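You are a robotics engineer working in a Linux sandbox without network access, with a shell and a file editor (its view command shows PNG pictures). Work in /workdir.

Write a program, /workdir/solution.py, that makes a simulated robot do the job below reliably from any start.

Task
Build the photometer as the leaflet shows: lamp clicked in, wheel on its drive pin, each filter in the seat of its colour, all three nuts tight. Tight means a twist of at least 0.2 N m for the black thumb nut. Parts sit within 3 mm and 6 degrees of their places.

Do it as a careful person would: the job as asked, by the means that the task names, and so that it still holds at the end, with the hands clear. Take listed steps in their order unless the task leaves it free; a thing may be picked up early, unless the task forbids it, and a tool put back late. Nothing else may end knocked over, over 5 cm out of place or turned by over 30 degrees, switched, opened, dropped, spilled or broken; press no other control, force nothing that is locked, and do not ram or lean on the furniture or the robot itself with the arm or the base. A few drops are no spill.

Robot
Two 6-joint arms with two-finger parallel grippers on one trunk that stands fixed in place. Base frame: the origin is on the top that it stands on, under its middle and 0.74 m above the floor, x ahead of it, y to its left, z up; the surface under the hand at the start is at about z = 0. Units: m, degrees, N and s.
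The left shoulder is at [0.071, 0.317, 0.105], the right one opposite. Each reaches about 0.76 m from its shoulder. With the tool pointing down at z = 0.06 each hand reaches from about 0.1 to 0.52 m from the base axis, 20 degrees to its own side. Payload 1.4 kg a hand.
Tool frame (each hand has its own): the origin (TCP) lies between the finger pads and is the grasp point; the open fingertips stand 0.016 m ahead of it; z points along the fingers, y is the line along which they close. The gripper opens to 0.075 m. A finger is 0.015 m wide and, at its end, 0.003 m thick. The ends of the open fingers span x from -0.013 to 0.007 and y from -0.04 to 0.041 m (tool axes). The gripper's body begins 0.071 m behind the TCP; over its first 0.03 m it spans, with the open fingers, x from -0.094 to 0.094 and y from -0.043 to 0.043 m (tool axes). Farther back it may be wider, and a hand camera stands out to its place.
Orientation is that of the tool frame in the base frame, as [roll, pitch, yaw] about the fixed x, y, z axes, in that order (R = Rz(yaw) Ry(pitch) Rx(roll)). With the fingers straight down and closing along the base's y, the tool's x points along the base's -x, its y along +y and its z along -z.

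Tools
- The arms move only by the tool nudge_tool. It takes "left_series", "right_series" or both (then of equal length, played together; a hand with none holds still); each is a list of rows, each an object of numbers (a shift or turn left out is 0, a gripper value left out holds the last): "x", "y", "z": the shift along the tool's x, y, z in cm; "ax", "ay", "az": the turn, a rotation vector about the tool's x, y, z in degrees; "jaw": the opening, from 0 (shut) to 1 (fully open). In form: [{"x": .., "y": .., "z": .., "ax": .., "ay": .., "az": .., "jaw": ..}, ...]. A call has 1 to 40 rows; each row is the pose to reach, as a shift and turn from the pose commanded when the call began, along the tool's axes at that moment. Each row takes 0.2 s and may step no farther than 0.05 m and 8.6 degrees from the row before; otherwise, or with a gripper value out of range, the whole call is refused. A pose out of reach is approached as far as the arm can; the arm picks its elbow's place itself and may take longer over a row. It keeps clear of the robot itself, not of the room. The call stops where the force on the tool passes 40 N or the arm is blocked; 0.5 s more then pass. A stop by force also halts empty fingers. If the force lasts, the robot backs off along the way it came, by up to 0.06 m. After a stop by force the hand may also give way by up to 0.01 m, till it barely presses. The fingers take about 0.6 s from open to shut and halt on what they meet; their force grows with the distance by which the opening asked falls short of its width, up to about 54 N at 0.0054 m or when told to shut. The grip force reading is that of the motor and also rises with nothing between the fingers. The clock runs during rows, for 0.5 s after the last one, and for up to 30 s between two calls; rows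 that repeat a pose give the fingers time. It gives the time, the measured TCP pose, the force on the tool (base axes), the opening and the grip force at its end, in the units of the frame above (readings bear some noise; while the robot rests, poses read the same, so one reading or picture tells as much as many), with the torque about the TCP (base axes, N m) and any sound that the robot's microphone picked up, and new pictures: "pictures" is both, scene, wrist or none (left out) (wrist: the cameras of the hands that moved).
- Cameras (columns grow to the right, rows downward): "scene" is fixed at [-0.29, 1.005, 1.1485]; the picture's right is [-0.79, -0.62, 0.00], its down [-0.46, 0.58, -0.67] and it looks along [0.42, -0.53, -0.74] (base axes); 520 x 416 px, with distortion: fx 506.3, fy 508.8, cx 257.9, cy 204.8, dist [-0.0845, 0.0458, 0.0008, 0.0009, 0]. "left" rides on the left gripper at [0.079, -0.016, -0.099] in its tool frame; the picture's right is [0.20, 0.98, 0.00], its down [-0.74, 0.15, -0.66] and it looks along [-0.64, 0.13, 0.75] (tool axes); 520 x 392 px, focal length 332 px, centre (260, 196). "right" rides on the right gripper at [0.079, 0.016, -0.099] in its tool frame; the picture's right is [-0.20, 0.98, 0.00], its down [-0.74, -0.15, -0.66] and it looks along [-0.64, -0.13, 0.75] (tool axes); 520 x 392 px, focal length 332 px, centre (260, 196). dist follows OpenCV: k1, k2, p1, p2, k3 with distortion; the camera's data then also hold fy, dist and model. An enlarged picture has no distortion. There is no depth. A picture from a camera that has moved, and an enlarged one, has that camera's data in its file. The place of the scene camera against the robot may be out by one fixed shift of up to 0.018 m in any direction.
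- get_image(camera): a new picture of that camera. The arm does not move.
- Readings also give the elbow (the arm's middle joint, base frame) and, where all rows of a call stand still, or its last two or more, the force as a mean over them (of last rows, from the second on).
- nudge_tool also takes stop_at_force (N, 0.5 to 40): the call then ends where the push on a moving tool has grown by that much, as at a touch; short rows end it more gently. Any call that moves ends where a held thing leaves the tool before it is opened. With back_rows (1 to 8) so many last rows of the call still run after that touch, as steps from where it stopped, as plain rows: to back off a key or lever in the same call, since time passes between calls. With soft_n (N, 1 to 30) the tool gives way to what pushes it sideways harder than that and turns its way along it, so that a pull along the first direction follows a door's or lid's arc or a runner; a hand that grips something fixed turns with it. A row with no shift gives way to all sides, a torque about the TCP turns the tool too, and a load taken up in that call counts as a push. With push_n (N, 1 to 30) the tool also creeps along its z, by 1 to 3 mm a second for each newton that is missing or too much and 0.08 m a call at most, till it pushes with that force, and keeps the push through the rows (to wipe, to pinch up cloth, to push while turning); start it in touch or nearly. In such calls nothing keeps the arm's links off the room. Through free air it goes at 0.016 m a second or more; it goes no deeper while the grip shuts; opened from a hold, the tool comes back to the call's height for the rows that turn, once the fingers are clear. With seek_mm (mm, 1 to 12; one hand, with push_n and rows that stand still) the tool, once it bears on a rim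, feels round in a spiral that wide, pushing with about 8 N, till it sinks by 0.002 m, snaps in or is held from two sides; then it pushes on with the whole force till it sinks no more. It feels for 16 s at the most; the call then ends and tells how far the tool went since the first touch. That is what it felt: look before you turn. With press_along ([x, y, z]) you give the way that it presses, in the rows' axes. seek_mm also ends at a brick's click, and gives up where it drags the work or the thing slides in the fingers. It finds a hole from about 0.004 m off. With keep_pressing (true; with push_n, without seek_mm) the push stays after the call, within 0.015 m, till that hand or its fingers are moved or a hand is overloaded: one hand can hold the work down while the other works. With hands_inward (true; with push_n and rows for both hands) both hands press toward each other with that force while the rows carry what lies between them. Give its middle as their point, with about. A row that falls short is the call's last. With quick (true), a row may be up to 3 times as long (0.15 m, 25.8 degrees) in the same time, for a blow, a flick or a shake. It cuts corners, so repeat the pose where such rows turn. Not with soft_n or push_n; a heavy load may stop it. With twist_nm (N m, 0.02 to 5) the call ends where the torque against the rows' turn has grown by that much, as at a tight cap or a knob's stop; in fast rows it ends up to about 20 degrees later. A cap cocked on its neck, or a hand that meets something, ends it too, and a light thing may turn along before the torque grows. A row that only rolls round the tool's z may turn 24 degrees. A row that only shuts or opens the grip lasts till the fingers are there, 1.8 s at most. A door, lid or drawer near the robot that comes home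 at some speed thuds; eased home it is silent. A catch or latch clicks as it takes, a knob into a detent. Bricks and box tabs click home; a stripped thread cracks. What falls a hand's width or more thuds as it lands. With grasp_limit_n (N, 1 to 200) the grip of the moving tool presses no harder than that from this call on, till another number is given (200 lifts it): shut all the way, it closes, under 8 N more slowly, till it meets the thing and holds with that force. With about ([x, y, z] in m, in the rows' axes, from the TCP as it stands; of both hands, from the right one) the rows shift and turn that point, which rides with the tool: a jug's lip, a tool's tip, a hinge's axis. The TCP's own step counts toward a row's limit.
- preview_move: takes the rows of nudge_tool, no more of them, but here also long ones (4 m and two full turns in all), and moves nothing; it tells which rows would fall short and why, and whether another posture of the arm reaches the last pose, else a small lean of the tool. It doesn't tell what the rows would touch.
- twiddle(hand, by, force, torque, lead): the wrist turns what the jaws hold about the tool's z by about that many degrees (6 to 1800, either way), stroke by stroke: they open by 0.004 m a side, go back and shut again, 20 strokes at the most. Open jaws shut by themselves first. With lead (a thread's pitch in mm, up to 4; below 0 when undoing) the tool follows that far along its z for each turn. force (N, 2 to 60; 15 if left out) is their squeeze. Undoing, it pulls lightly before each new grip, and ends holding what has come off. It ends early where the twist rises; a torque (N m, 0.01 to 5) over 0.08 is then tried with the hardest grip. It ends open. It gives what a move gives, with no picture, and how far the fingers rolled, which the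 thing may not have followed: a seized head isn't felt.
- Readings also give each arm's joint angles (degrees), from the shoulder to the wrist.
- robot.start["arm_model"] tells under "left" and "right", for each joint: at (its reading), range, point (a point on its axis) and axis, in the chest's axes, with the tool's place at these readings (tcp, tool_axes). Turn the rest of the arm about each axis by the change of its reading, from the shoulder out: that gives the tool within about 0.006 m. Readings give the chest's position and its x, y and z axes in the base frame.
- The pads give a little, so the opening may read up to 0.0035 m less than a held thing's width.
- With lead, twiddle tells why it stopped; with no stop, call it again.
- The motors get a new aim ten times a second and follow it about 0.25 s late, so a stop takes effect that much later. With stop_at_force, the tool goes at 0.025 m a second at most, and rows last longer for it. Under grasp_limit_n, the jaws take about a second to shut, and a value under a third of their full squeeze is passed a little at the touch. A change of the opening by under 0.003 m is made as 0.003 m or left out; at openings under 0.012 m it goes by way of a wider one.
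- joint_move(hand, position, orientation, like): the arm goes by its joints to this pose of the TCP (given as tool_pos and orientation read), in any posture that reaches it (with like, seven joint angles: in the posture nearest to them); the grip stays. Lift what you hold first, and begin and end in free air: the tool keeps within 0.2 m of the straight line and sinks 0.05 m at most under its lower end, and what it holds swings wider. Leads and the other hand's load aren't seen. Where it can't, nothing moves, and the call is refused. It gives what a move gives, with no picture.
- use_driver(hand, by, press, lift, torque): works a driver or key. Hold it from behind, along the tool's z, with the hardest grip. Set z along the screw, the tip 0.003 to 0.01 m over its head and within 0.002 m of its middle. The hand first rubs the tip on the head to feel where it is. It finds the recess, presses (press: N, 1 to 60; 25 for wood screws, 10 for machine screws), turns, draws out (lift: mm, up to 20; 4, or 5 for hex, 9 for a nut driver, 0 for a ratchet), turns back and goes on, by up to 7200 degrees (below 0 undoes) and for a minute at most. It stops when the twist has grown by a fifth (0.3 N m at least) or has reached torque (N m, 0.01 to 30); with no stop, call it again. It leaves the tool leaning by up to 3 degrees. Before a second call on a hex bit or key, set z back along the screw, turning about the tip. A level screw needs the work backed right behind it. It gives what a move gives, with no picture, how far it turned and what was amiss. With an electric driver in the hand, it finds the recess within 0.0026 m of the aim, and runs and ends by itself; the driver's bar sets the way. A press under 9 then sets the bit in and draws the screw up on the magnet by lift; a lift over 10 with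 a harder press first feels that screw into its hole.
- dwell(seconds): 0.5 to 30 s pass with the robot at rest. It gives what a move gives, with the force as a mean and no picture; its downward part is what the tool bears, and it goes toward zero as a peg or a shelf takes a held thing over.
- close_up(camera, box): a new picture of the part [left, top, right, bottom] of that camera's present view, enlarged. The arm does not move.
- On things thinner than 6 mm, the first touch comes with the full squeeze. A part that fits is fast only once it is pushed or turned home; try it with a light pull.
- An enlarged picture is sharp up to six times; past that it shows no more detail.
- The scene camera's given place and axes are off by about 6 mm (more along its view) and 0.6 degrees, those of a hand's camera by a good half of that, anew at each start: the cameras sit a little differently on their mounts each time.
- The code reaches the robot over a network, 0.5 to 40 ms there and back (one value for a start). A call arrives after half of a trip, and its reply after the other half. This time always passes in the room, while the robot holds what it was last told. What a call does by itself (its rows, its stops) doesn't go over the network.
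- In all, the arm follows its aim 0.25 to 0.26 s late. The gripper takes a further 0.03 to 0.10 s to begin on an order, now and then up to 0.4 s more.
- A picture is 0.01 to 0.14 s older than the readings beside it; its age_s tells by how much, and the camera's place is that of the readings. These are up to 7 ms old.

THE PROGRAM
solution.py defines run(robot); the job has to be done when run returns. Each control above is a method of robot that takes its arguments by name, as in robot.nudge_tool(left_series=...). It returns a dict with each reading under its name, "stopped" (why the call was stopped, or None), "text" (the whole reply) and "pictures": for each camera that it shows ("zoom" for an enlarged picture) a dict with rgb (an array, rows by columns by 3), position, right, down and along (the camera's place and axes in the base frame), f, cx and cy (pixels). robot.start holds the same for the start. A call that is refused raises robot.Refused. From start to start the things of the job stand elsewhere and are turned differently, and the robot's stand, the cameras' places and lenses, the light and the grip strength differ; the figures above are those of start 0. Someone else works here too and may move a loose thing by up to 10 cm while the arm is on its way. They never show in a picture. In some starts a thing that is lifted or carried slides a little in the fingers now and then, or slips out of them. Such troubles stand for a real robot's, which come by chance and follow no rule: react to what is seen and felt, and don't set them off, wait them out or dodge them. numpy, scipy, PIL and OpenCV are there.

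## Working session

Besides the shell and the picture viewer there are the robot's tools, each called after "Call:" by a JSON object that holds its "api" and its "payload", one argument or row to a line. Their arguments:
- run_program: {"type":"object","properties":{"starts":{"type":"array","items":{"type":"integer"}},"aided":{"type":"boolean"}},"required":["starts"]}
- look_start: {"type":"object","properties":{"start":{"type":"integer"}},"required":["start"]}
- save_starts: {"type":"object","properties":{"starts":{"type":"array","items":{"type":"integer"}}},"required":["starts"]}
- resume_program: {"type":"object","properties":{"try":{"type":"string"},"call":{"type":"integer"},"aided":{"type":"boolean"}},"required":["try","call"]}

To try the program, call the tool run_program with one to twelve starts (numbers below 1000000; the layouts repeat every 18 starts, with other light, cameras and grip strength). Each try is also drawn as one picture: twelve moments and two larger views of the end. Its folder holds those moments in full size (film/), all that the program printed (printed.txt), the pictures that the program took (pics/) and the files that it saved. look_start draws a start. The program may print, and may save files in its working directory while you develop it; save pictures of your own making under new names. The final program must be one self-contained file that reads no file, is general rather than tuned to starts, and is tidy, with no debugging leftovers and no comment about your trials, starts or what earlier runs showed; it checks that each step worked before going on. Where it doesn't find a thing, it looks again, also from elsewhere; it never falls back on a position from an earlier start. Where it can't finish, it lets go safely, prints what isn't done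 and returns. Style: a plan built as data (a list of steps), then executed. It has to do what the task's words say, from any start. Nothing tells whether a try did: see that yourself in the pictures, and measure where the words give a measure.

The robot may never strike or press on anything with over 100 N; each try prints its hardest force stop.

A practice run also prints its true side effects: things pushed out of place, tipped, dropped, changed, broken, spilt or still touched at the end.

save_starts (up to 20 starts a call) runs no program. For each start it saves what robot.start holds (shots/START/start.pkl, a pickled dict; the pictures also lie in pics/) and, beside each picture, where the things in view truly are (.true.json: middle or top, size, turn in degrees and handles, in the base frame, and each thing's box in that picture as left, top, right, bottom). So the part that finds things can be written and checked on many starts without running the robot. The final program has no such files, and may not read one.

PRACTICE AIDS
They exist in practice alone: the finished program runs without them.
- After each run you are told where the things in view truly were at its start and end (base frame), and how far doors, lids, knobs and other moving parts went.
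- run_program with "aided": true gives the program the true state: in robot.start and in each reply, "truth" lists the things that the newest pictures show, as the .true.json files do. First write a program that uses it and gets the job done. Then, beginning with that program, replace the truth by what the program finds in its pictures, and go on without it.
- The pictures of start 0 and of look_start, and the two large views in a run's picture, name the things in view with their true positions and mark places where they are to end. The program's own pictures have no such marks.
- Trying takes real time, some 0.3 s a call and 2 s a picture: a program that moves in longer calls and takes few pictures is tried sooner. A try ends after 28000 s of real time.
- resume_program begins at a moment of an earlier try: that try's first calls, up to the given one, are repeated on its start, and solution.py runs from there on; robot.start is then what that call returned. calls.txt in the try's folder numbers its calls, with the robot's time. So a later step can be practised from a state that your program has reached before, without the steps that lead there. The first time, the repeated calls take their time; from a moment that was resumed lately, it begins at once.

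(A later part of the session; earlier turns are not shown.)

```bash
cd /workdir/dev/src; cat 45_moves.py 50_plan.py
```

```text
DEPTH = 400  # how far ahead of the robot the hands go on their way from one place to another


class Trouble(Exception):
    """Something went wrong that another attempt may mend."""


class Stuck(Exception):
    """The job cannot go on."""


def clearance(points, things):
    """For each row of points, how far each point is from the table and the things, up to 40."""
    gaps = np.minimum(points[..., 2], 40)
    for thing in things:
        offset = points - thing.place
        near = (offset[..., 2] < thing.kind.height + 40) & (norm(offset[..., :2], axis=-1) < thing.kind.radius + 40)
        if near.any():
            gaps[near] = np.minimum(gaps[near], thing.distance(points[near]))
    return gaps


def joint_room(joints):
    """How far the joint that is nearest to a limit is from it."""
    return np.minimum(joints - JOINT_LOW, JOINT_HIGH - joints).min(-1)


class Arm:
    """One arm: its moves between true poses, its fingers and its camera."""
    TUCKED = np.array([-10, 75, 80, 0]) * DEG  # the four middle joints with the hand high up

    def __init__(self, robot, side):
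        self.robot, self.side, self.reply = robot, side, robot.start
        self.calibration = Calibration(robot.start, side)
        self.chain = self.calibration.chain
        self.aim = pose_read(self.reply, side)  # what the last order comes to in free air, as it would be read
        self.neighbour = Thing(OTHER_ARM, shift(*self.chain.axis * (1, -1)))
        self.grey, self.snapped = None, False
        self.held = None  # a thing with its pose in the tool's frame
        self.caution = 1.0  # the share of the usual margins that it keeps

    @property
    def joints(self):
        return self.chain.joints(pose_read(self.reply, self.side))

    @property
    def tool(self):
        return self.calibration.tool(self.joints)

    @property
    def opening(self):
        return 1000 * self.reply[self.side + "_opening"]

    @property
    def aimed(self):
        return self.calibration.tool(self.chain.joints(self.aim))

    @property
    def push(self):
        return self.reply[self.side + "_wrist_force"][2]

    @property
    def twist(self):
        return self.reply[self.side + "_ft_torque"][2]

    @property
    def grips(self):
        """Whether the fingers are as far apart as the held part is wide."""
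        return abs(self.opening - self.held.kind.grip[0] + 1.5) < 3.5

    def check_grip(self):
        if not self.grips:
            raise Trouble(f"the fingers do not hold the {self.held.kind.name}")

    def posture(self, *degrees):
        """Joint angles, given for the right arm and mirrored for the left."""
        return np.multiply(degrees, DEG) * ([-1, 1, 1, 1, -1, -1] if self.side == "left" else 1)

    def play(self, joints, opening=None, touching=False, **options):
        """Runs one row for each set of joint angles.

        In free air the rows start from where the arm is, which takes up its lag; in touch, from the last order.
        """
        origin = self.aim if touching else pose_read(self.reply, self.side)
        lead = self.between(self.chain.joints(origin), joints[0], 46)[:-1]
        poses = self.chain.pose(np.array([*lead, *joints]))
        for first in range(0, len(poses), 40):
            twists = twist_of(inv(origin) @ poses[first:first + 40]) / [10, 10, 10, DEG, DEG, DEG]
            rows = [dict(zip(("x", "y", "z", "ax", "ay", "az"), row)) for row in twists.tolist()]
            if opening is not None:
                widths = np.pad(np.broadcast_to(opening, len(joints)), (len(lead), 0), "edge")
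                for row, width in zip(rows, widths[first:]):
                    row["jaw"] = float(np.clip(width / FULL_OPENING, 0, 1))
            self.reply = self.robot.nudge_tool(**{self.side + "_series": rows}, **options)
            origin = self.aim = poses[first:first + 40][-1]
            self.snapped |= "snap" in self.reply["text"]
            if self.reply["stopped"] or "out of reach" in self.reply["text"]:
                origin = self.aim = pose_read(self.reply, self.side)
            if self.reply["stopped"]:
                if self.held and "left the tool" in self.reply["stopped"]:
                    raise Trouble(f"the {self.held.kind.name} slipped out")
                return False
        return True

    def paced(self, joints, stride):
        """Rows along a path of joint angles, none longer than the stride."""
        poses = self.chain.pose(joints)
        steps = twist_of(inv(poses[:-1]) @ poses[1:])
        length = np.cumsum([0, *np.maximum(norm(steps[:, :3], axis=1) / stride, norm(steps[:, 3:], axis=1) / (8 * DEG))])
        marks = np.linspace(0, length[-1], int(length[-1]) + 2)[1:]
        return list(np.column_stack([np.interp(marks, length, angles) for angles in joints.T]))

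    def between(self, start, end, stride):
        return self.paced(np.linspace(start, end, 25), stride)

    def line(self, start, end, stride):
        """Joint angles that take the tool along a straight line."""
        twist = twist_of(inv(start) @ end)
        count = int(max(norm(twist[:3]) / stride, norm(twist[3:]) / (6 * DEG))) + 1
        return self.calibration.joints(np.array([start @ twisted(twist * (i + 1) / count) for i in range(count)]))

    def run(self, joints, opening=None):
        """Plays rows through free air."""
        if not self.play([*joints, joints[-1]], opening):
            raise Trouble(f"a move was stopped: {self.reply['stopped']}")
        if abs(self.joints - joints[-1]).max() > 12 * DEG:
            raise Trouble("a move fell short")

    def move(self, goal, stride=12):
        """A short straight move through free air."""
        joints = self.line(self.tool, goal, stride)
        if joint_room(joints).min() < -2 * DEG:
            raise Trouble("a pose is out of reach")
        self.run(joints)

    def settle(self, goal, tolerance=0.8, point=(0, 0, 12), tries=5):
        """Moves, and corrects for the lag, till a point that rides with the tool is where the goal has it."""
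        for _ in range(tries):
            self.move(goal)
            miss = twist_of(inv(goal @ shift(*point)) @ self.tool @ shift(*point))
            if norm(miss[:3]) < tolerance and norm(miss[3:]) < 1.2 * DEG:
                break
        return norm(miss[:3])

    def rest(self):
        """Waits till the joints have stopped creeping."""
        for _ in range(4):
            before = self.joints
            self.reply = self.robot.dwell(seconds=0.5)
            if abs(self.joints - before).max() < 0.15 * DEG:
                break

    def set_fingers(self, opening, **options):
        self.play([self.joints], opening, **options)

    def gaps(self, tools, things, opening, with_held=True):
        """For each tool pose and each point of the hand, the room round it beyond what the arm's errors ask for."""
        points = hand_points(opening, self.side)
        if self.held and with_held:
            points = np.vstack([points, self.held.points])
        return (clearance(carried(tools, points), [*things, self.neighbour])
                - 0.06 * self.caution * norm(points - [0, 0, 12], axis=1))

    def raised(self, tool, height):
        """Joint angles for the tool that much higher, leaning outward as little as the wrist allows."""
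        place = tool[:3, 3]
        frame = shift(*place) @ turn(2, np.arctan2(*(place[:2] - self.chain.axis)[::-1]))
        joints = self.calibration.joints(shift(z=height) @ frame @ turn(1, -np.arange(0, 50, 2) * DEG) @ inv(frame) @ tool)
        return np.clip(joints[np.minimum(joint_room(joints), DEG).argmax()], JOINT_LOW, JOINT_HIGH)

    def travel(self, goal, things, opening=None):
        """Goes to these joint angles by the lowest way that keeps clear of the things."""
        ends, ways = (self.joints, goal), []
        width = max(self.opening, opening or 0)
        tools = self.calibration.tool(np.array(ends))
        wanted = min(15, self.gaps(tools, things, width).min() - 1)
        for height, tuck, unroll in ((0, 0, 0), (30, 0, 0), (60, 0, 0), (40, 0.3, 0), (60, 0.6, 0), (60, 1, 0), (60, 1, 1)):
            up = np.array([self.raised(tool, height) for tool in tools])
            high = up + np.c_[[0, 0], tuck * (self.TUCKED - up[:, 1:5]), -unroll * up[:, 5]]
            corners = [ends[0], *([up[0]] * (height > 0)), *(list(high) * (tuck > 0)), *([up[1]] * (height > 0)), goal]
            dense = sum((self.between(a, b, 10) for a, b in zip(corners, corners[1:])), [])
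            ways.append((self.gaps(self.calibration.tool(np.array(dense)), things, width).min(), corners))
            if ways[-1][0] >= wanted:
                break
        gap, corners = max(ways, key=lambda way: way[0])
        if gap < min(0, wanted):
            raise Trouble("no way is clear")
        self.run(sum((self.between(a, b, 45) + [b] for a, b in zip(corners, corners[1:])), []), opening)

    def convey(self, goal, things):
        """Carries the held part to a pose: level, away from the backdrop, and as low as the things on the way allow."""
        grip, start = inv(self.held.pose), self.tool @ self.held.pose
        corners = [self.raised(pose @ grip, 0) for pose in (shift(min(0, DEPTH - start[0, 3])) @ start, goal)]
        joints = [self.joints, *self.between(self.joints, corners[0], 10), *self.between(*corners, 10), corners[1]]
        parts = self.calibration.tool(np.array(joints)) @ self.held.pose
        up = np.einsum("nij,nj->ni", parts[:, :3, :3], np.linspace(start[2, :3], goal[2, :3], len(parts)))
        parts[:, :3, :3] = Rotation.from_rotvec(np.cross(up, [0, 0, 1])).as_matrix() @ parts[:, :3, :3]
        parts[:, 0, 3] = np.minimum(parts[:, 0, 3], np.maximum(DEPTH, np.minimum.accumulate(parts[:, 0, 3])))
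        parts[0], parts[-1] = start, goal
        lifts = 25 - carried(parts, self.held.kind.shape.points)[..., 2].min(1)
        lifts[[0, -1]] = np.maximum(lifts[[0, -1]], 0)
        apart = norm(parts[:, None, :2, 3] - parts[:, :2, 3], axis=2)
        movable = [thing for thing in things if thing.kind.height < 200]
        for _ in range(30):
            lifts = (parts[:, 2, 3] + lifts - apart).max(1) - parts[:, 2, 3]
            joints = np.array([self.raised(part @ grip, lift) for part, lift in zip(parts, lifts)])
            lacking = 14 - self.gaps(self.calibration.tool(joints), movable, self.opening).min(1)
            if lacking.max() < 0:
                break
            lifts += np.where(lacking < 0, 0, lacking + 2)
        gaps = self.gaps(self.calibration.tool(joints), things, self.opening).min(1)
        blocked = lacking.max() > 5 or gaps.min() < min(0, gaps[0], gaps[-1]) - 3
        rise, descent = (np.array([self.raised(pose @ grip, z) for z in np.linspace(0, 30 if blocked else lift, 12)])
                         for pose, lift in ((start, lifts[0]), (goal, lifts[-1])))
        rows = [*self.paced(rise, 8), rise[-1]]
        if blocked:
            self.run(rows)
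            self.travel(descent[-1], things)
        self.run(([] if blocked else [*rows, *self.paced(joints, 22), joints[-1]]) + self.paced(descent[::-1], 8))
        self.check_grip()

    def picture(self, data, joints=None, opening=None):
        tool = self.tool if joints is None else self.calibration.tool(joints)
        hand = hand_shape(self.opening if opening is None else opening)
        return Picture(data, tool @ self.calibration.camera, (hand, tool), self.grey)

    def look(self):
        return self.picture(self.robot.get_image(camera=self.side)["pictures"][self.side])

    def close_up(self, points):
        """An enlarged picture of the part of the view that holds the points."""
        view = self.picture(self.robot.start["pictures"][self.side])
        pixels = view.project(points)
        half = max(44, *(np.ptp(pixels, axis=0) / 2 + 12) * (1, 4 / 3)) * np.array([1, 0.75])
        half = np.minimum(half, view.size / 2 - 1)
        middle = np.clip((pixels.min(0) + pixels.max(0)) / 2, half, view.size - half)
        box = np.r_[middle - half, middle + half].astype(int).tolist()
        return self.picture(self.robot.close_up(camera=self.side, box=box)["pictures"]["zoom"])

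    def viewpoints(self, point, things, count):
        """Joint angles, as unlike each other as may be, from which the camera sees the point above the fingers."""
        bearing = np.arctan2(*(point[:2] - self.chain.axis)[::-1]) / DEG
        low, high = (bearing - 40, -25, 40, 40, -25, -112), (bearing + 40, 60, 140, 84, 25, 112)
        joints = np.random.default_rng(0).uniform(low, high, (30000, 6)) * DEG
        tools = self.calibration.tool(joints)
        sight = carried(inv(tools @ self.calibration.camera), point[None])[:, 0]
        across, down, away = sight[:, 0] / sight[:, 2], sight[:, 1] / sight[:, 2], sight[:, 2]
        fine = ((away > 0) & (abs(across) < 0.3) & (abs(down + 0.3) < 0.13) & (joint_room(joints) > 3 * DEG)
                & (tools[:, 2, 3] > 150) & (tools[:, 0, 3] < DEPTH + 20) & (tools[:, 2, 2] < -0.8))
        near = np.flatnonzero(fine)[np.argsort(away[fine])[:300]]
        joints = joints[near[self.gaps(tools[near], things, FULL_OPENING).min(1) > 25][:150]] if len(near) else joints[:0]
        chosen = list(joints[:1])
        while 0 < len(chosen) < min(count, len(joints)):
            unlike = norm((joints[:, None] - chosen) * (2, 1, 1, 1, 2, 1), axis=2).min(1)
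            chosen.append(joints[unlike.argmax()])
        return sorted(chosen, key=lambda each: each[5])


# ------------------------------------------------------------------ the plan

@dataclass(eq=False)
class Step:
    """One part and where it goes."""
    kind: Kind
    guide: Kind  # the piece of the photometer on which its place lies
    at: tuple  # where its foot comes to lie on the guide
    travel: float  # how far it slides down from the first touch
    stop: float = 0  # how far above its place it comes to rest before it is fastened
    fastening: str = ""  # "click" or "screw"
    ledge: float = 0  # how far above its place it may catch on the way down
    askew: float = 90 * DEG  # how far off its length the fingers may close, for the camera to see both its ends


PLAN = [
    Step(PLUG, BASE, (*STUD, 32), 6, 4, "click"),
    Step(DIFFUSER, BASE, (*STUD, 37.3), 11),
    Step(WHEEL, BASE, (*SPINDLE, 56), 32),
    Step(NUT, WHEEL, (0, 0, 20), 12, 8.5, "screw"),
    *[Step(FILTERS[colour], WHEEL, (*at, 4), 5) for colour, at in SEATS.items()],
    *[Step(SPACER, BASE, (*at, 32), 68) for at in POSTS],
    Step(BRIDGE, BASE, (*STUD, 80), 20, ledge=6, askew=25 * DEG),
    *[Step(NUT, BASE, (*at, 88), 12, 8.5, "screw") for at in POSTS],
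    Step(VIAL, BRIDGE, (0, 0, 8), 16),
    Step(HOOD, BRIDGE, (0, 0, 8), 53, ledge=16),
]


# --------------------------------------------------------------------- grips

TILTS = np.arange(-40, 41, 5) * DEG  # about the line along which the fingers close; above zero the camera sinks
ALL_TILTS = np.arange(-180, 180, 5) * DEG
HEADINGS = np.arange(0, 360, 10) * DEG
STROKE = 35 * DEG  # how far the hand must be able to turn a nut to either side of its heading
PLAY = 8  # room between each finger and a part that it is about to take


def grip_poses(kind, tilts=TILTS):
    """The tool in the frame of a part that it holds, for each tilt and heading."""
    poses = turn(0, np.pi) @ turn(1, tilts) @ shift(z=-12)
    lowest = carried(poses, np.array([(-5, 0, 16.3), (6.3, 0, 16.3)]))[..., 2].min(1)
    heights = np.where(abs(tilts) < 46 * DEG, kind.grip[1] - lowest, min(kind.grip[1] + 4, kind.height - 8))
    return turn(2, HEADINGS) @ (shift(z=heights) @ poses)[:, None]


def effort(arm, pose, grips, lift, opening, things, stroke=0.0):
    """For each tilt and heading of the grips, how awkward it is to hold a part at the pose and up to the lift above it."""
    moves = [(0, 0), (lift / 2, 0), (lift, 0)] + [(z, angle) for z in (0, 12) for angle in (-stroke, stroke) if stroke]
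    tools = np.stack([shift(z=z) @ pose @ turn(2, angle) @ grips for z, angle in moves], -3)
    room = joint_room(arm.calibration.joints(tools)).min(-1) / DEG
    cost, able = np.full(room.shape, np.inf), (room > 1.5) & (tools[..., 0, 2, 2] < -0.5)
    upper = hand_points(opening, arm.side)[:, 2] < 0
    for tilt in np.flatnonzero(able.any(1)):
        gaps = arm.gaps(tools[tilt, able[tilt]], things, opening, with_held=False).min(1).clip(0)
        rated = 4 / room[tilt, able[tilt]] + 4 / (gaps.min(1) + 1) + 15 / (gaps[:, upper].min(1) + 1)
        cost[tilt, able[tilt]] = np.where(gaps.min(1) > 0.5, rated, np.inf)
    return cost


@dataclass
class Carry:
    """How one arm takes a part from where it is to where it goes."""
    cost: float
    arm: Arm
    grip: np.ndarray  # the tool in the part's frame
    spin: float = None  # its turn about its own axis beyond that of its place; None if it is to be set down first


def best_carry(arm, kind, taking, putting):
    """The easiest carry, given the effort at both ends."""
    apart = HEADINGS[None] - HEADINGS[:, None]
    allowed = abs(wrapped(apart, kind.period)) < DEG if kind.period else np.ones(apart.shape, bool)
    cost = (taking[:, :, None] + putting[:, None, :] + np.where(allowed, 0, np.inf)
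            + (TILTS[:, None, None] / (20 * DEG)) ** 2)
    tilt, first, second = np.unravel_index(cost.argmin(), cost.shape)
    return Carry(cost.min(), arm, grip_poses(kind)[tilt, first], apart[first, second])
```

```bash
cd /workdir/dev/src; cat 60_builder.py
```

```text
# ---------------------------------------------------------- knowing the table

PARKED = (-50, -10, 75, 85, 0, 110)  # joint angles of the right arm, in degrees
SURVEY = ([(bearing, -10, 75, 85, 0, 110) for bearing in (-50, -20, 10, 40)]
          + [(bearing, -15, 85, 85, 10, -110) for bearing in (55, 20, -15, -50, -85)])
LOOKOUTS = [np.array([x, y, 10.0]) for x in (60, 210, 360, 510) for y in range(-700, 701, 200)]


class Scout:
    """Keeps track of where everything is."""

    def __init__(self, robot):
        self.arms = [Arm(robot, side) for side in ("left", "right")]
        self.arm = self.arms[0]  # the one whose turn it is
        self.fixed = [Thing(POLE, np.eye(4))] + [Thing(SHOULDER, shift(*arm.chain.axis)) for arm in self.arms]
        self.built, self.loose = [], []
        self.misses = []  # things that were looked for in vain
        self.bare = None

    def room(self, without=None):
        return [thing for thing in self.fixed + self.built + self.loose if thing is not without]

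    def piece(self, kind):
        return next(thing for thing in self.built if thing.kind is kind)

    def target(self, step):
        return self.piece(step.guide).pose @ shift(*step.at)

    def park(self, arm):
        if abs(arm.joints - arm.posture(*PARKED)).max() > 10 * DEG:
            arm.travel(arm.posture(*PARKED), self.room())

    def take_turn(self, arm):
        if arm is not self.arm:
            self.park(self.arm)
        self.arm = arm

    def shoot(self, arm, stop):
        """(arm, joint angles, picture data) at these joint angles."""
        self.take_turn(arm)
        arm.travel(stop, self.room(), FULL_OPENING)
        arm.rest()
        return arm, arm.joints, arm.look().data

    def survey(self, arm):
        """Takes pictures all round, and learns from them the camera's colours and place, and where the base is."""
        shots = [self.shoot(arm, arm.posture(*stop)) for stop in SURVEY]
        arm.grey = table_grey([arm.picture(data) for _, _, data in shots])
        pictures = [arm.picture(data, joints) for _, joints, data in shots]
        arm.calibration.add_fingers(pictures)
        for (_, joints, _), picture in zip(shots, pictures):
            found = find_base(picture)
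            picture.forget()
            if found:
                arm.calibration.add_base(joints, picture.eye, found)
                self.built = [Thing(BASE, shift(*found.pose[:2, 3]) @ turn(2, yaw_of(found.pose)))]
        return shots

    def study_base(self, arm):
        """Calibrates the arm by looking at the base from all sides."""
        base, shots = self.piece(BASE), []
        for stop in arm.viewpoints(base.place + (0, 0, 45), self.room(), 6):
            shots.append(self.shoot(arm, stop))
            picture = arm.picture(shots[-1][2])
            found = find_base(picture, base.pose) or find_base(picture)
            if found:
                arm.calibration.add_base(arm.joints, picture.eye, found)
                self.calibrate()
        return shots

    def calibrate(self):
        base = self.piece(BASE)
        base.pose = calibrate([arm.calibration for arm in self.arms], base.pose)

    def get_bearings(self):
        """Finds the base, calibrates both arms on it, and finds the loose parts."""
        for arm in self.arms:
            arm.travel(np.r_[arm.joints[0], arm.TUCKED, 0], self.room())
        self.park(self.arms[1])
        shots = self.survey(self.arms[0]) + self.survey(self.arms[1])
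        if not self.built:
            raise Trouble("the base is not in sight")
        self.calibrate()
        shots += self.study_base(self.arms[1]) + self.study_base(self.arms[0])
        pictures = [arm.picture(data, joints, FULL_OPENING) for arm, joints, data in shots]
        self.loose = [Thing(step.kind, self.piece(BASE).pose, lost=True) for step in PLAN]
        self.update(pictures)
        self.bare = bare_table(pictures)
        self.fixed += backdrop(self.bare, self.loose)
        return True

    def missed(self, thing):
        """How often such a thing was looked for in vain at this place."""
        return sum(miss.kind is thing.kind and norm(miss.place - thing.place) < 10 for miss in self.misses)

    def update(self, pictures):
        """Notes where the pictures show the parts that stand on the table or are lost."""
        open_ = [thing for thing in self.loose if thing.lost or not thing.tumbled
                 and any(picture.sees(thing.points).all() for picture in pictures)]
        found = find_things([thing.kind for thing in open_], pictures,
                            [thing for thing in self.room() if thing not in open_], lambda new: self.missed(new) < 3)
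        pairs = [(norm(new.place - old.place), old, new) for old in open_ for new in found if old.kind is new.kind]
        for distance, old, new in sorted(pairs, key=lambda pair: pair[0]):
            if old in open_ and new in found and (old.lost or distance < 130):
                old.pose, old.lost = new.pose, old.tumbled
                open_.remove(old), found.remove(new)

    def measure(self, thing, picture, error, quality=0.45):
        """Corrects the pose of a loose part from a picture, and returns the fit."""
        others = [other.solid for other in self.room(thing) if norm(other.place - thing.place) < 150 and not other.lost]
        spin = error if thing.kind.period else 0.01
        spread = (slack((error, error, 2), (0.3, 0.3, spin)) if thing.upright
                  else slack(error, (error, error, spin), thing.kind.middle))
        laid = fit(thing.kind.shape, thing.pose, spread, [picture], others, 1)
        if laid.good(quality):
            thing.pose = levelled(laid.pose) if thing.upright else laid.pose
        return laid

    def lose(self, thing):
        thing.lost = True
        self.misses.append(Thing(thing.kind, thing.pose))
        raise Trouble(f"the {thing.kind.name} is not where it was")

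    def look_round(self, thing):
        """Makes sure that the part below the hand and its neighbours are still where they were."""
        picture = self.arm.look()
        if not self.measure(thing, picture, 5).good(0.45):
            self.lose(thing)
        if thing.kind in FILTERS.values() and not thing.tumbled and picture.likeness(thing.kind, thing.pose[None])[0] < 0.25:
            self.lose(thing)
        for other in self.loose:
            if other is not thing and norm(other.place - thing.place) < 130 and picture.shows(other.points).all():
                laid = self.measure(other, picture, 3)
                if laid.count > 40 and laid.quality < 0.3 and not self.missed(other):
                    self.lose(other)

    def look_closely(self, thing):
        if not self.measure(thing, self.arm.close_up(thing.points), 1.5, 0.33).good(0.33):
            self.lose(thing)

    def views(self, point, count):
        """Brings a camera to one view of the point after the other."""
        arm = min(self.arms, key=lambda arm: norm(arm.chain.axis - point[:2]))
        for stop in arm.viewpoints(point, self.room(), count):
            with suppress(Trouble):
                yield arm.picture(self.shoot(arm, stop)[2])

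    def known(self, point, radius):
        return [thing for thing in self.room() if not thing.lost and norm((thing.place - point)[:2]) < radius]

    def in_reach(self, point):
        return 120 < min(norm(point[:2] - arm.chain.axis) for arm in self.arms) < 600

    def examine(self, thing, lead, quality):
        """Looks closely from three sides whether a lost part lies about there. If so, notes how it lies."""
        kind, pictures, laid = thing.kind, [], Fit(lead.pose)
        for _ in self.views(lead.middle, 3):
            ball = Thing(kind, laid.pose).middle + (kind.reach + 12) * np.r_[np.eye(3), -np.eye(3)]
            pictures.append(self.arm.close_up(ball))
            laid = recognised(kind, pictures, [lead.pose, laid.pose][:len(pictures)], self.known(lead.place, 200))
            if not laid.good(quality - 0.12, 12):
                break
        if laid.good(quality):
            thing.pose = laid.pose @ kind.flip if kind is SPACER and lean_of(laid.pose) > 100 * DEG else laid.pose
            thing.pose = levelled(thing.pose) if lean_of(thing.pose) < 6 * DEG else thing.pose
            thing.lost, thing.tumbled = False, not thing.upright or thing.place[2] > 12

    def leads(self, thing, step):
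        """Where a lost part might be: in its place, where it was let go, round there, and all over the table."""
        kind, last = thing.kind, Thing(thing.kind, thing.pose)
        if thing.tumbled:
            if kind is step.kind and norm((self.target(step) - last.pose)[:2, 3]) < 60:
                yield shift(z=max(step.stop, step.ledge) / 2) @ self.target(step)
            yield last.pose
        below = np.r_[last.place[:2], min(last.place[2], 50) / 2]
        for point in [below, *sorted(LOOKOUTS, key=lambda point: norm(point - below))]:
            pictures = list(self.views(point, 2))
            self.update(pictures)
            yield thing.pose
            hints = sum((glimpses(kind, picture, self.known(point, 600), 3, np.pi) for picture in pictures), [])
            yield from [pose for _, pose in sorted(hints, key=lambda hint: -hint[0])[:4]]

    def search(self, thing, step):
        """Follows up the leads till a lost part is found; in a second round a poorer likeness will do."""
        for quality in (0.5, 0.4):
            tried = []
            for lead in (Thing(thing.kind, pose) for pose in self.leads(thing, step)):
                if thing.lost and self.in_reach(lead.middle) and all(norm(lead.middle - other.middle) > 12 for other in tried):
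                    tried.append(lead)
                    self.examine(thing, lead, quality)
                if not thing.lost:
                    return
        raise Stuck(f"the {thing.kind.name} is nowhere to be seen")
```

```bash
cd /workdir/dev/src; cat 70_builder.py 90_run.py
```

```text
# ------------------------------------------------------------------ building

SQUEEZE = 40  # newtons
PITCH = 1.25
TIGHT = 0.42  # newton metres as they are read, the wrist's own friction included
GAP = 14  # how far over its first touch a part is lined up


class Builder(Scout):
    """Carries out the steps."""

    def __init__(self, robot):
        super().__init__(robot)
        self.random = np.random.default_rng(0)
        self.unrest = 0.0  # how far to stray from the easiest grip, so that a new attempt differs from the last

    # ---- taking

    def seated(self, thing, step):
        """Whether the part needs no more than to be fastened or checked where it is."""
        offset = inv(self.target(step)) @ thing.pose
        return (norm(offset[:2, 3]) < 3 and lean_of(offset) < 8 * DEG
                and offset[2, 3] < (step.travel + 2 if step.fastening else 2.5))

    def taking(self, arm, thing, tilts=TILTS):
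        opening = thing.kind.grip[0] + 2 * PLAY * arm.caution
        pose = shift(z=max(0, FLOOR - thing.points[:, 2].min())) @ thing.pose
        return (effort(arm, pose, grip_poses(thing.kind, tilts), 25, opening, self.room(thing))
                + self.unrest * self.random.random(len(HEADINGS)))

    def putting(self, arm, step, without=None):
        cost = effort(arm, self.target(step), grip_poses(step.kind), step.travel + GAP, step.kind.grip[0] + PLAY,
                      self.room(without), STROKE * (step.fastening == "screw"))
        return np.where(abs(wrapped(HEADINGS, np.pi)) < step.askew + DEG, cost, np.inf)

    def carries(self, arm, thing, step):
        """The easiest ways for the arm to take the part: straight to its place, and to the table first."""
        fallen = lean_of(thing.pose) > 25 * DEG and not thing.kind.period
        tilts = ALL_TILTS if fallen else TILTS
        taking = self.taking(arm, thing, tilts)
        cost = taking + abs(tilts[:, None]) / (5 * DEG)
        yield Carry(200 + cost.min(), arm, grip_poses(thing.kind, tilts)[np.unravel_index(cost.argmin(), cost.shape)])
        if self.seated(thing, step):
            both = taking + self.putting(arm, step, thing) - 100
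            yield best_carry(arm, thing.kind, both, both)
        elif not fallen:
            yield best_carry(arm, thing.kind, taking, self.putting(arm, step, thing))

    def choose(self, step):
        """The loose part for the step and the easiest way to carry it."""
        parts = [thing for thing in self.loose if thing.kind is step.kind]
        for thing in parts:
            if self.seated(thing, step) and not thing.kind.period:
                thing.pose = shift(*thing.place) @ turn(2, yaw_of(self.target(step)))
        for caution in (1.0, 0.65, 0.35):
            for arm in self.arms:
                arm.caution = caution
            options = [(thing, carry) for thing in parts for arm in self.arms for carry in self.carries(arm, thing, step)]
            thing, carry = min(options, key=lambda option: option[1].cost + (option[1].arm is not self.arm))
            if carry.cost < np.inf:
                return thing, carry
        thing.lost = True
        raise Trouble(f"neither hand can get at the {step.kind.name}")

    def take(self, thing, carry):
        arm, kind = carry.arm, thing.kind
        depth = thing.points[:, 2].max() - (thing.pose @ carry.grip @ shift(z=16))[2, 3]

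        def over(gap):
            return arm.raised(thing.pose @ carry.grip, depth + gap)

        self.take_turn(arm)
        arm.travel(over(max(25, 80 - kind.height)), self.room(), kind.grip[0] + 2 * PLAY * arm.caution)
        arm.rest()
        self.look_round(thing)
        self.look_closely(thing)
        arm.move(arm.calibration.tool(over(10)))
        arm.move(arm.calibration.tool(over(6)))
        self.look_closely(thing)
        arm.move(shift(z=4) @ thing.pose @ carry.grip, 6)
        if arm.settle(thing.pose @ carry.grip, 1.2, tries=3) > 4:
            raise Trouble(f"the fingers do not get round the {kind.name}")
        arm.set_fingers(0, grasp_limit_n=SQUEEZE)
        arm.held = Thing(kind, inv(arm.tool) @ thing.pose)
        arm.held.pose[1, 3] -= (arm.held.pose @ carry.grip @ shift(z=12))[1, 3]
        self.loose.remove(thing)
        arm.check_grip()

    # ---- putting

    def see_guide(self, step, pictures, part, error):
        """The place for the step as these pictures show it: by all that is built, then by what holds together."""
        guide, at = self.piece(step.guide), shift(*step.at)
        frame, spread = guide.pose, slack(error, (error / 5, error / 5, 0.5), at)
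        seen = fit(joined(self.built, frame), frame, spread, pictures, [part.solid], 1.5)
        if not seen.good(0.45, 40):
            raise Trouble(f"the {guide.kind.name} is not seen")

        def refit(group, count):
            others = [thing.solid for thing in self.built + [part] if thing not in group]
            laid = fit(joined(group, frame), seen.pose, slack(0.8, (0.2, 0.2, 1.5), inv(frame) @ group[0].pose),
                       pictures, others, 1.5)
            return laid if laid.good(0.6, count) else None

        turning = [thing for thing in self.built if thing.kind in (WHEEL, *FILTERS.values())]
        if turning:
            wheel, rest = refit(turning[:1], 50), refit([thing for thing in self.built if thing not in turning], 150)
            if wheel and rest:
                turned = turning[0].pose @ turn(2, 0.7 * yaw_of(inv(rest.pose) @ wheel.pose)) @ inv(turning[0].pose)
                for thing in turning:
                    thing.pose = turned @ thing.pose
            seen = (wheel if step.guide is WHEEL else rest) or seen
        if step.guide is BRIDGE:
            seen = refit([guide], 50) or seen
        return seen.pose @ at

    def line_up(self, step, spin, error, sag=2.5):
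        """Looks at the held part and at the guide, and returns the part's place as this arm sees it."""
        arm, held = self.arm, self.arm.held
        part = Thing(held.kind, arm.tool @ held.pose)
        entry = Thing(held.kind, shift(z=step.travel) @ self.target(step))
        wide, close = arm.look(), arm.close_up(np.vstack([part.points, entry.points]))
        pads, fits = inv(held.pose) @ shift(z=10), []
        for slide in (error, 5):
            fits.append(fit(part.kind.shape, part.pose, slack((slide, 0.5, slide), (0.7, 2 * slide, 1), pads), [close],
                            [thing.solid for thing in self.built], 0.7))
            if fits[-1].good(0.55):
                break
        laid = fits[-1] if fits[-1].quality > fits[0].quality + 0.1 else fits[0]
        if not laid.good(0.35):
            raise Trouble(f"the {part.kind.name} is not seen in the hand")
        part.pose = laid.pose if part.kind.period else laid.pose @ turn(2, -twist_of(inv(part.pose) @ laid.pose)[5])
        held.pose = inv(arm.tool) @ part.pose
        return self.see_guide(step, [wide, close], part, sag) @ turn(2, spin)

    def hover(self, step, spin):
        """Brings the held part down in stages to just over its first touch, lining it up. Returns its place."""
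        arm, place = self.arm, self.target(step) @ turn(2, spin)

        def tool(gap):
            return shift(z=step.travel + gap) @ place @ inv(arm.held.pose)

        arm.move(tool(GAP), 6)
        seen = self.line_up(step, spin, 2)
        if arm.gaps(tool(step.stop - step.travel), self.room(), arm.opening + PLAY, with_held=False).min() < -2:
            raise Trouble(f"the {step.kind.name} has slid too far in the fingers")
        place = seen
        arm.move(tool(10), 4)
        place = self.line_up(step, spin, 0.7)
        arm.move(tool(7), 4)
        arm.move(tool(4), 4)
        return place

    def height(self, step):
        """How far above its place the held part is seen to be."""
        arm = self.arm
        place = self.line_up(step, 0, 1, 3)
        return (inv(place) @ arm.tool @ arm.held.pose)[2, 3]

    def lower(self, pose, ledge=0):
        """Takes the held part down toward the pose, as far as it goes under a light push."""
        arm, goal = self.arm, pose @ inv(self.arm.held.pose)
        for stage in [ledge + 7, ledge + 4] * (ledge > 0) + [-1.5] * 3:
            height = arm.tool[2, 3] - goal[2, 3]
            if height > stage + 2:
                above = shift(z=max(stage + 1, height - 3)) @ goal
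                rows = [*arm.line(arm.tool, above, 4), *arm.line(above, shift(z=stage) @ goal, 4)]
                if not arm.play([*rows, rows[-1]], stop_at_force=16) or arm.push > 8:
                    break

    def wiggle(self, pose):
        """Circles the held part round the pose, pressing lightly, so that it slips off a ledge or a rim."""
        count = np.arange(24)
        radius, angle = np.minimum(0.5 * (count + 1), 0.7 * count[::-1]).clip(max=2.5), count * np.pi / 4
        parts = (shift(radius * np.cos(angle), radius * np.sin(angle), -7) @ pose
                 @ turn(2, radius * 0.5 * DEG * np.sin(2 * angle / 3)))
        self.arm.play(self.arm.calibration.joints(parts @ inv(self.arm.held.pose)), touching=True)

    def insert(self, step, spin):
        """Lowers the part, and lines it up afresh as long as it stays on a rim. Returns its place."""
        for count in range(5):
            place = self.hover(step, spin)
            self.lower(shift(z=step.stop) @ place, step.ledge)
            height = self.height(step)
            for wiggles in range(3):
                on_ledge = step.ledge and 1.2 < height < step.ledge + 3
                if on_ledge or count >= 2 and not wiggles and height > step.stop + 2.2:
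                    self.wiggle(shift(z=height) @ place)
                    self.lower(shift(z=step.stop) @ place)
                    height = self.height(step)
            if height < step.stop + 2.2:
                return place
        raise Trouble(f"the {step.kind.name} does not go in")

    def click(self, step, place):
        """Presses the part on, harder and harder, till it is heard to snap."""
        arm, seat = self.arm, place @ inv(self.arm.held.pose)
        for depth in range(0, 20, 2):
            if not any(each.snapped for each in self.arms) and arm.push < 32:
                arm.play([arm.calibration.joints(shift(z=-depth) @ seat)], touching=True)
        arm.play(arm.line(arm.aimed, shift(z=-1) @ seat, 3), touching=True)
        if not any(each.snapped for each in self.arms):
            raise Trouble(f"the {step.kind.name} did not click")

    def screw(self, step, place):
        """Runs the nut down stroke by stroke and tightens it."""
        arm, opening = self.arm, step.kind.grip[0] + PLAY
        grip, height = inv(arm.held.pose), min(self.height(step), step.stop)
        angles = np.arange(-90, 91, 5) * DEG
        tools = np.array([shift(z=z) @ place @ turn(2, angles) @ grip for z in (0, step.stop)])
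        fine = ((joint_room(arm.calibration.joints(tools)) > DEG)
                & (arm.gaps(tools, self.room(), opening, with_held=False).min(-1) > 0)).all(0)
        low = min(angles[(angles < 0) & ~fine].max(initial=-95 * DEG) + 5 * DEG, -20 * DEG)
        high = max(angles[(angles > 0) & ~fine].min(initial=95 * DEG) - 5 * DEG, 20 * DEG)

        def heading():
            return yaw_of(inv(place) @ arm.tool @ inv(grip))

        def arc(start, end, stride):
            angles = np.linspace(start, end, int(abs(end - start) / (stride * DEG)) + 2)[1:]
            return list(arm.calibration.joints(shift(z=height) @ place @ turn(2, angles) @ grip))

        def regrip(end, squeeze):
            here, back = arc(heading(), heading(), 8), arc(heading(), end, 16)
            arm.play(here * 2 + back + back[-1:] * 2, [opening] * (len(back) + 3) + [0], touching=True, quick=True,
                     grasp_limit_n=squeeze)
            arm.check_grip()

        def tight():
            regrip(min(high, low + 60 * DEG), 200)
            for row in arc(heading(), max(low, heading() - 35 * DEG), 1.2):
                arm.play([row], touching=True)
                if arm.twist > TIGHT:
                    return True
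            return False

        for stroke in range(int(2 * step.stop / PITCH * 2 * np.pi / (high - low))):
            start = heading()
            free = arm.play(arc(start, low, 7.5 if height > 2.2 else 4.5), touching=True, twist_nm=0.25)
            height = max(0, height - PITCH * (start - heading()) / (2 * np.pi))
            if not free or stroke % 4 == 3:
                height = min(self.height(step), step.stop)
            if not free and height < 2.5 and tight():
                return
            regrip(high, SQUEEZE)
        raise Trouble(f"the {step.kind.name} does not get tight")

    def let_go(self):
        """Opens the fingers and draws them up clear of the part, which counts as lost till it is seen again."""
        arm, kind = self.arm, self.arm.held.kind
        part = Thing(kind, arm.tool @ arm.held.pose, lost=True, tumbled=True)
        arm.held = None
        self.loose.append(part)
        arm.play([arm.joints], touching=True)
        arm.set_fingers(max(arm.opening, kind.grip[0]) + PLAY)
        arm.move(arm.calibration.tool(arm.raised(arm.tool, kind.height - kind.grip[1] + 8)), 5)
        return part

    def check(self, step, part, spin):
        """Looks whether the part stands in its place, and notes it as built."""
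        arm, seated = self.arm, Thing(step.kind, self.target(step) @ turn(2, spin))
        arm.set_fingers(max(40, arm.opening))
        wide, close = arm.look(), arm.close_up(seated.points)
        place = self.see_guide(step, [wide, close], seated, 2.5) @ turn(2, spin)
        laid = fit(step.kind.shape, place, slack((0.7, 0.7, 2), (1.5, 1.5, 2)), [close],
                   [thing.solid for thing in self.built], 1)
        miss = twist_of(inv(place) @ laid.pose)
        tilt = norm(miss[3:5])
        if not laid.good(0.35) or norm(miss[:3]) > 2.5 or tilt > 4 * DEG or miss[2] + step.kind.radius * tilt > 3:
            raise Trouble(f"the {step.kind.name} is not in its place")
        if step.kind.period:
            seated.pose = seated.pose @ shift(*miss[:2]) @ turn(2, miss[5])
        self.loose.remove(part)
        self.built.append(seated)

    def bare_spots(self, kind):
        """Points of the table with room for such a part all round, the nearest to the hand first."""
        room = 5 * cv2.distanceTransform(self.bare, cv2.DIST_L2, 3)
        spots = TABLE[::6, ::6][room[::6, ::6] > kind.radius + 20]
        spots = spots[(spots[:, 0] > 130) & (spots[:, 0] < DEPTH + 50)]
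        for thing in self.room():
            spots = spots[thing.distance(spots + (0, 0, 2)) > kind.radius + 45]
        return spots[np.argsort(norm(spots - self.arm.tool[:3, 3], axis=1))]

    def resting_place(self, step):
        """A pose for the held part on the bare table, as upright as may be, from which it can go to its place."""
        arm, held, kind = self.arm, self.arm.held, step.kind
        tilts = wrapped(np.arctan2(held.pose[0, 2], -held.pose[2, 2]) + ALL_TILTS)
        tools = turn(2, HEADINGS) @ (turn(0, np.pi) @ turn(1, tilts[abs(tilts) < 58 * DEG]))[:, None]
        parts = tools @ held.pose
        feet = shift(-parts[..., 0, 3], -parts[..., 1, 3], -carried(parts, kind.shape.points)[..., 2].min(-1))
        tools, parts = feet @ tools, feet @ parts
        putting, options = [self.putting(each, step) for each in self.arms], []
        for spot in self.bare_spots(kind):
            cost = effort(arm, shift(*spot), tools, 25, kind.grip[0] + PLAY, self.room()) + lean_of(parts) / (3 * DEG)
            if cost.min() < np.inf:
                taking = [self.taking(each, Thing(kind, shift(*spot))) for each in self.arms]
                onward = [min(best_carry(each, kind, np.roll(first, -turns, 1), second).cost
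                              for each, first, second in zip(self.arms, taking, putting))
                          for turns in range(len(HEADINGS) if kind.period else 1)]
                cost += np.take(onward, np.round(yaw_of(parts) / HEADINGS[1]).astype(int), mode="wrap")
            if cost.min() < np.inf:
                options.append((cost.min(), shift(*spot) @ parts[np.unravel_index(cost.argmin(), cost.shape)]))
            if len(options) == 8:
                break
        if not options:
            raise Stuck(f"there is no room to set the {kind.name} down")
        return min(options, key=lambda option: option[0])[1]

    def set_down(self, step):
        pose = self.resting_place(step)
        self.arm.convey(shift(z=12) @ pose, self.room())
        self.arm.settle(shift(z=6) @ pose @ inv(self.arm.held.pose), 2, tries=2)
        self.lower(pose)
        self.let_go()

    def attempt(self, step):
        """Tries the step from whatever state the last attempt has left. Tells whether the part is in its place."""
        if self.arm.held:
            self.set_down(step) if self.arm.grips else self.let_go()
        for thing in self.loose:
            if thing.lost:
                self.search(thing, step)
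        thing, carry = self.choose(step)
        seated = self.seated(thing, step)
        self.take(thing, carry)
        if carry.spin is None and not seated:
            return False
        if seated:
            spin = yaw_of(inv(self.target(step)) @ thing.pose)
        else:
            spin = carry.spin
            self.arm.convey(shift(z=step.travel + GAP) @ self.target(step) @ turn(2, spin), self.room())
            place = self.insert(step, spin)
        try:
            if step.fastening:
                getattr(self, step.fastening)(step, self.line_up(step, spin, 2) if seated else place)
        finally:
            part = self.let_go()
        self.check(step, part, spin)
        return True


# ------------------------------------------------------------------- the job

def persist(robot, builder, action, *arguments):
    """Repeats an action till it tells that it has worked."""
    for count in range(12):
        builder.unrest = min(count, 4)
        try:
            if action(*arguments):
                return
        except (Trouble, robot.Refused) as trouble:
            print(f"Trying again: {trouble}.")
    raise Stuck("too many attempts have failed")


def withdraw(robot, builder, step):
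    """Puts down what a hand still holds, and takes both hands out of the way."""
    actions = [lambda: builder.arm.held and builder.arm.grips and builder.set_down(step),
               lambda: builder.arm.held and builder.let_go(),
               lambda: builder.park(builder.arm)]
    for action in actions:
        try:
            action()
        except (Trouble, Stuck, robot.Refused) as trouble:
            print(f"While withdrawing: {trouble}.")


def run(robot):
    builder, to_do = Builder(robot), list(PLAN)
    try:
        persist(robot, builder, builder.get_bearings)
        while to_do:
            persist(robot, builder, builder.attempt, to_do[0])
            to_do.pop(0)
        print("The photometer is built.")
    except Stuck as reason:
        print(f"Stopped, because {reason}. Not put in: {', '.join(step.kind.name for step in to_do)}.")
    withdraw(robot, builder, to_do[0] if to_do else None)
```

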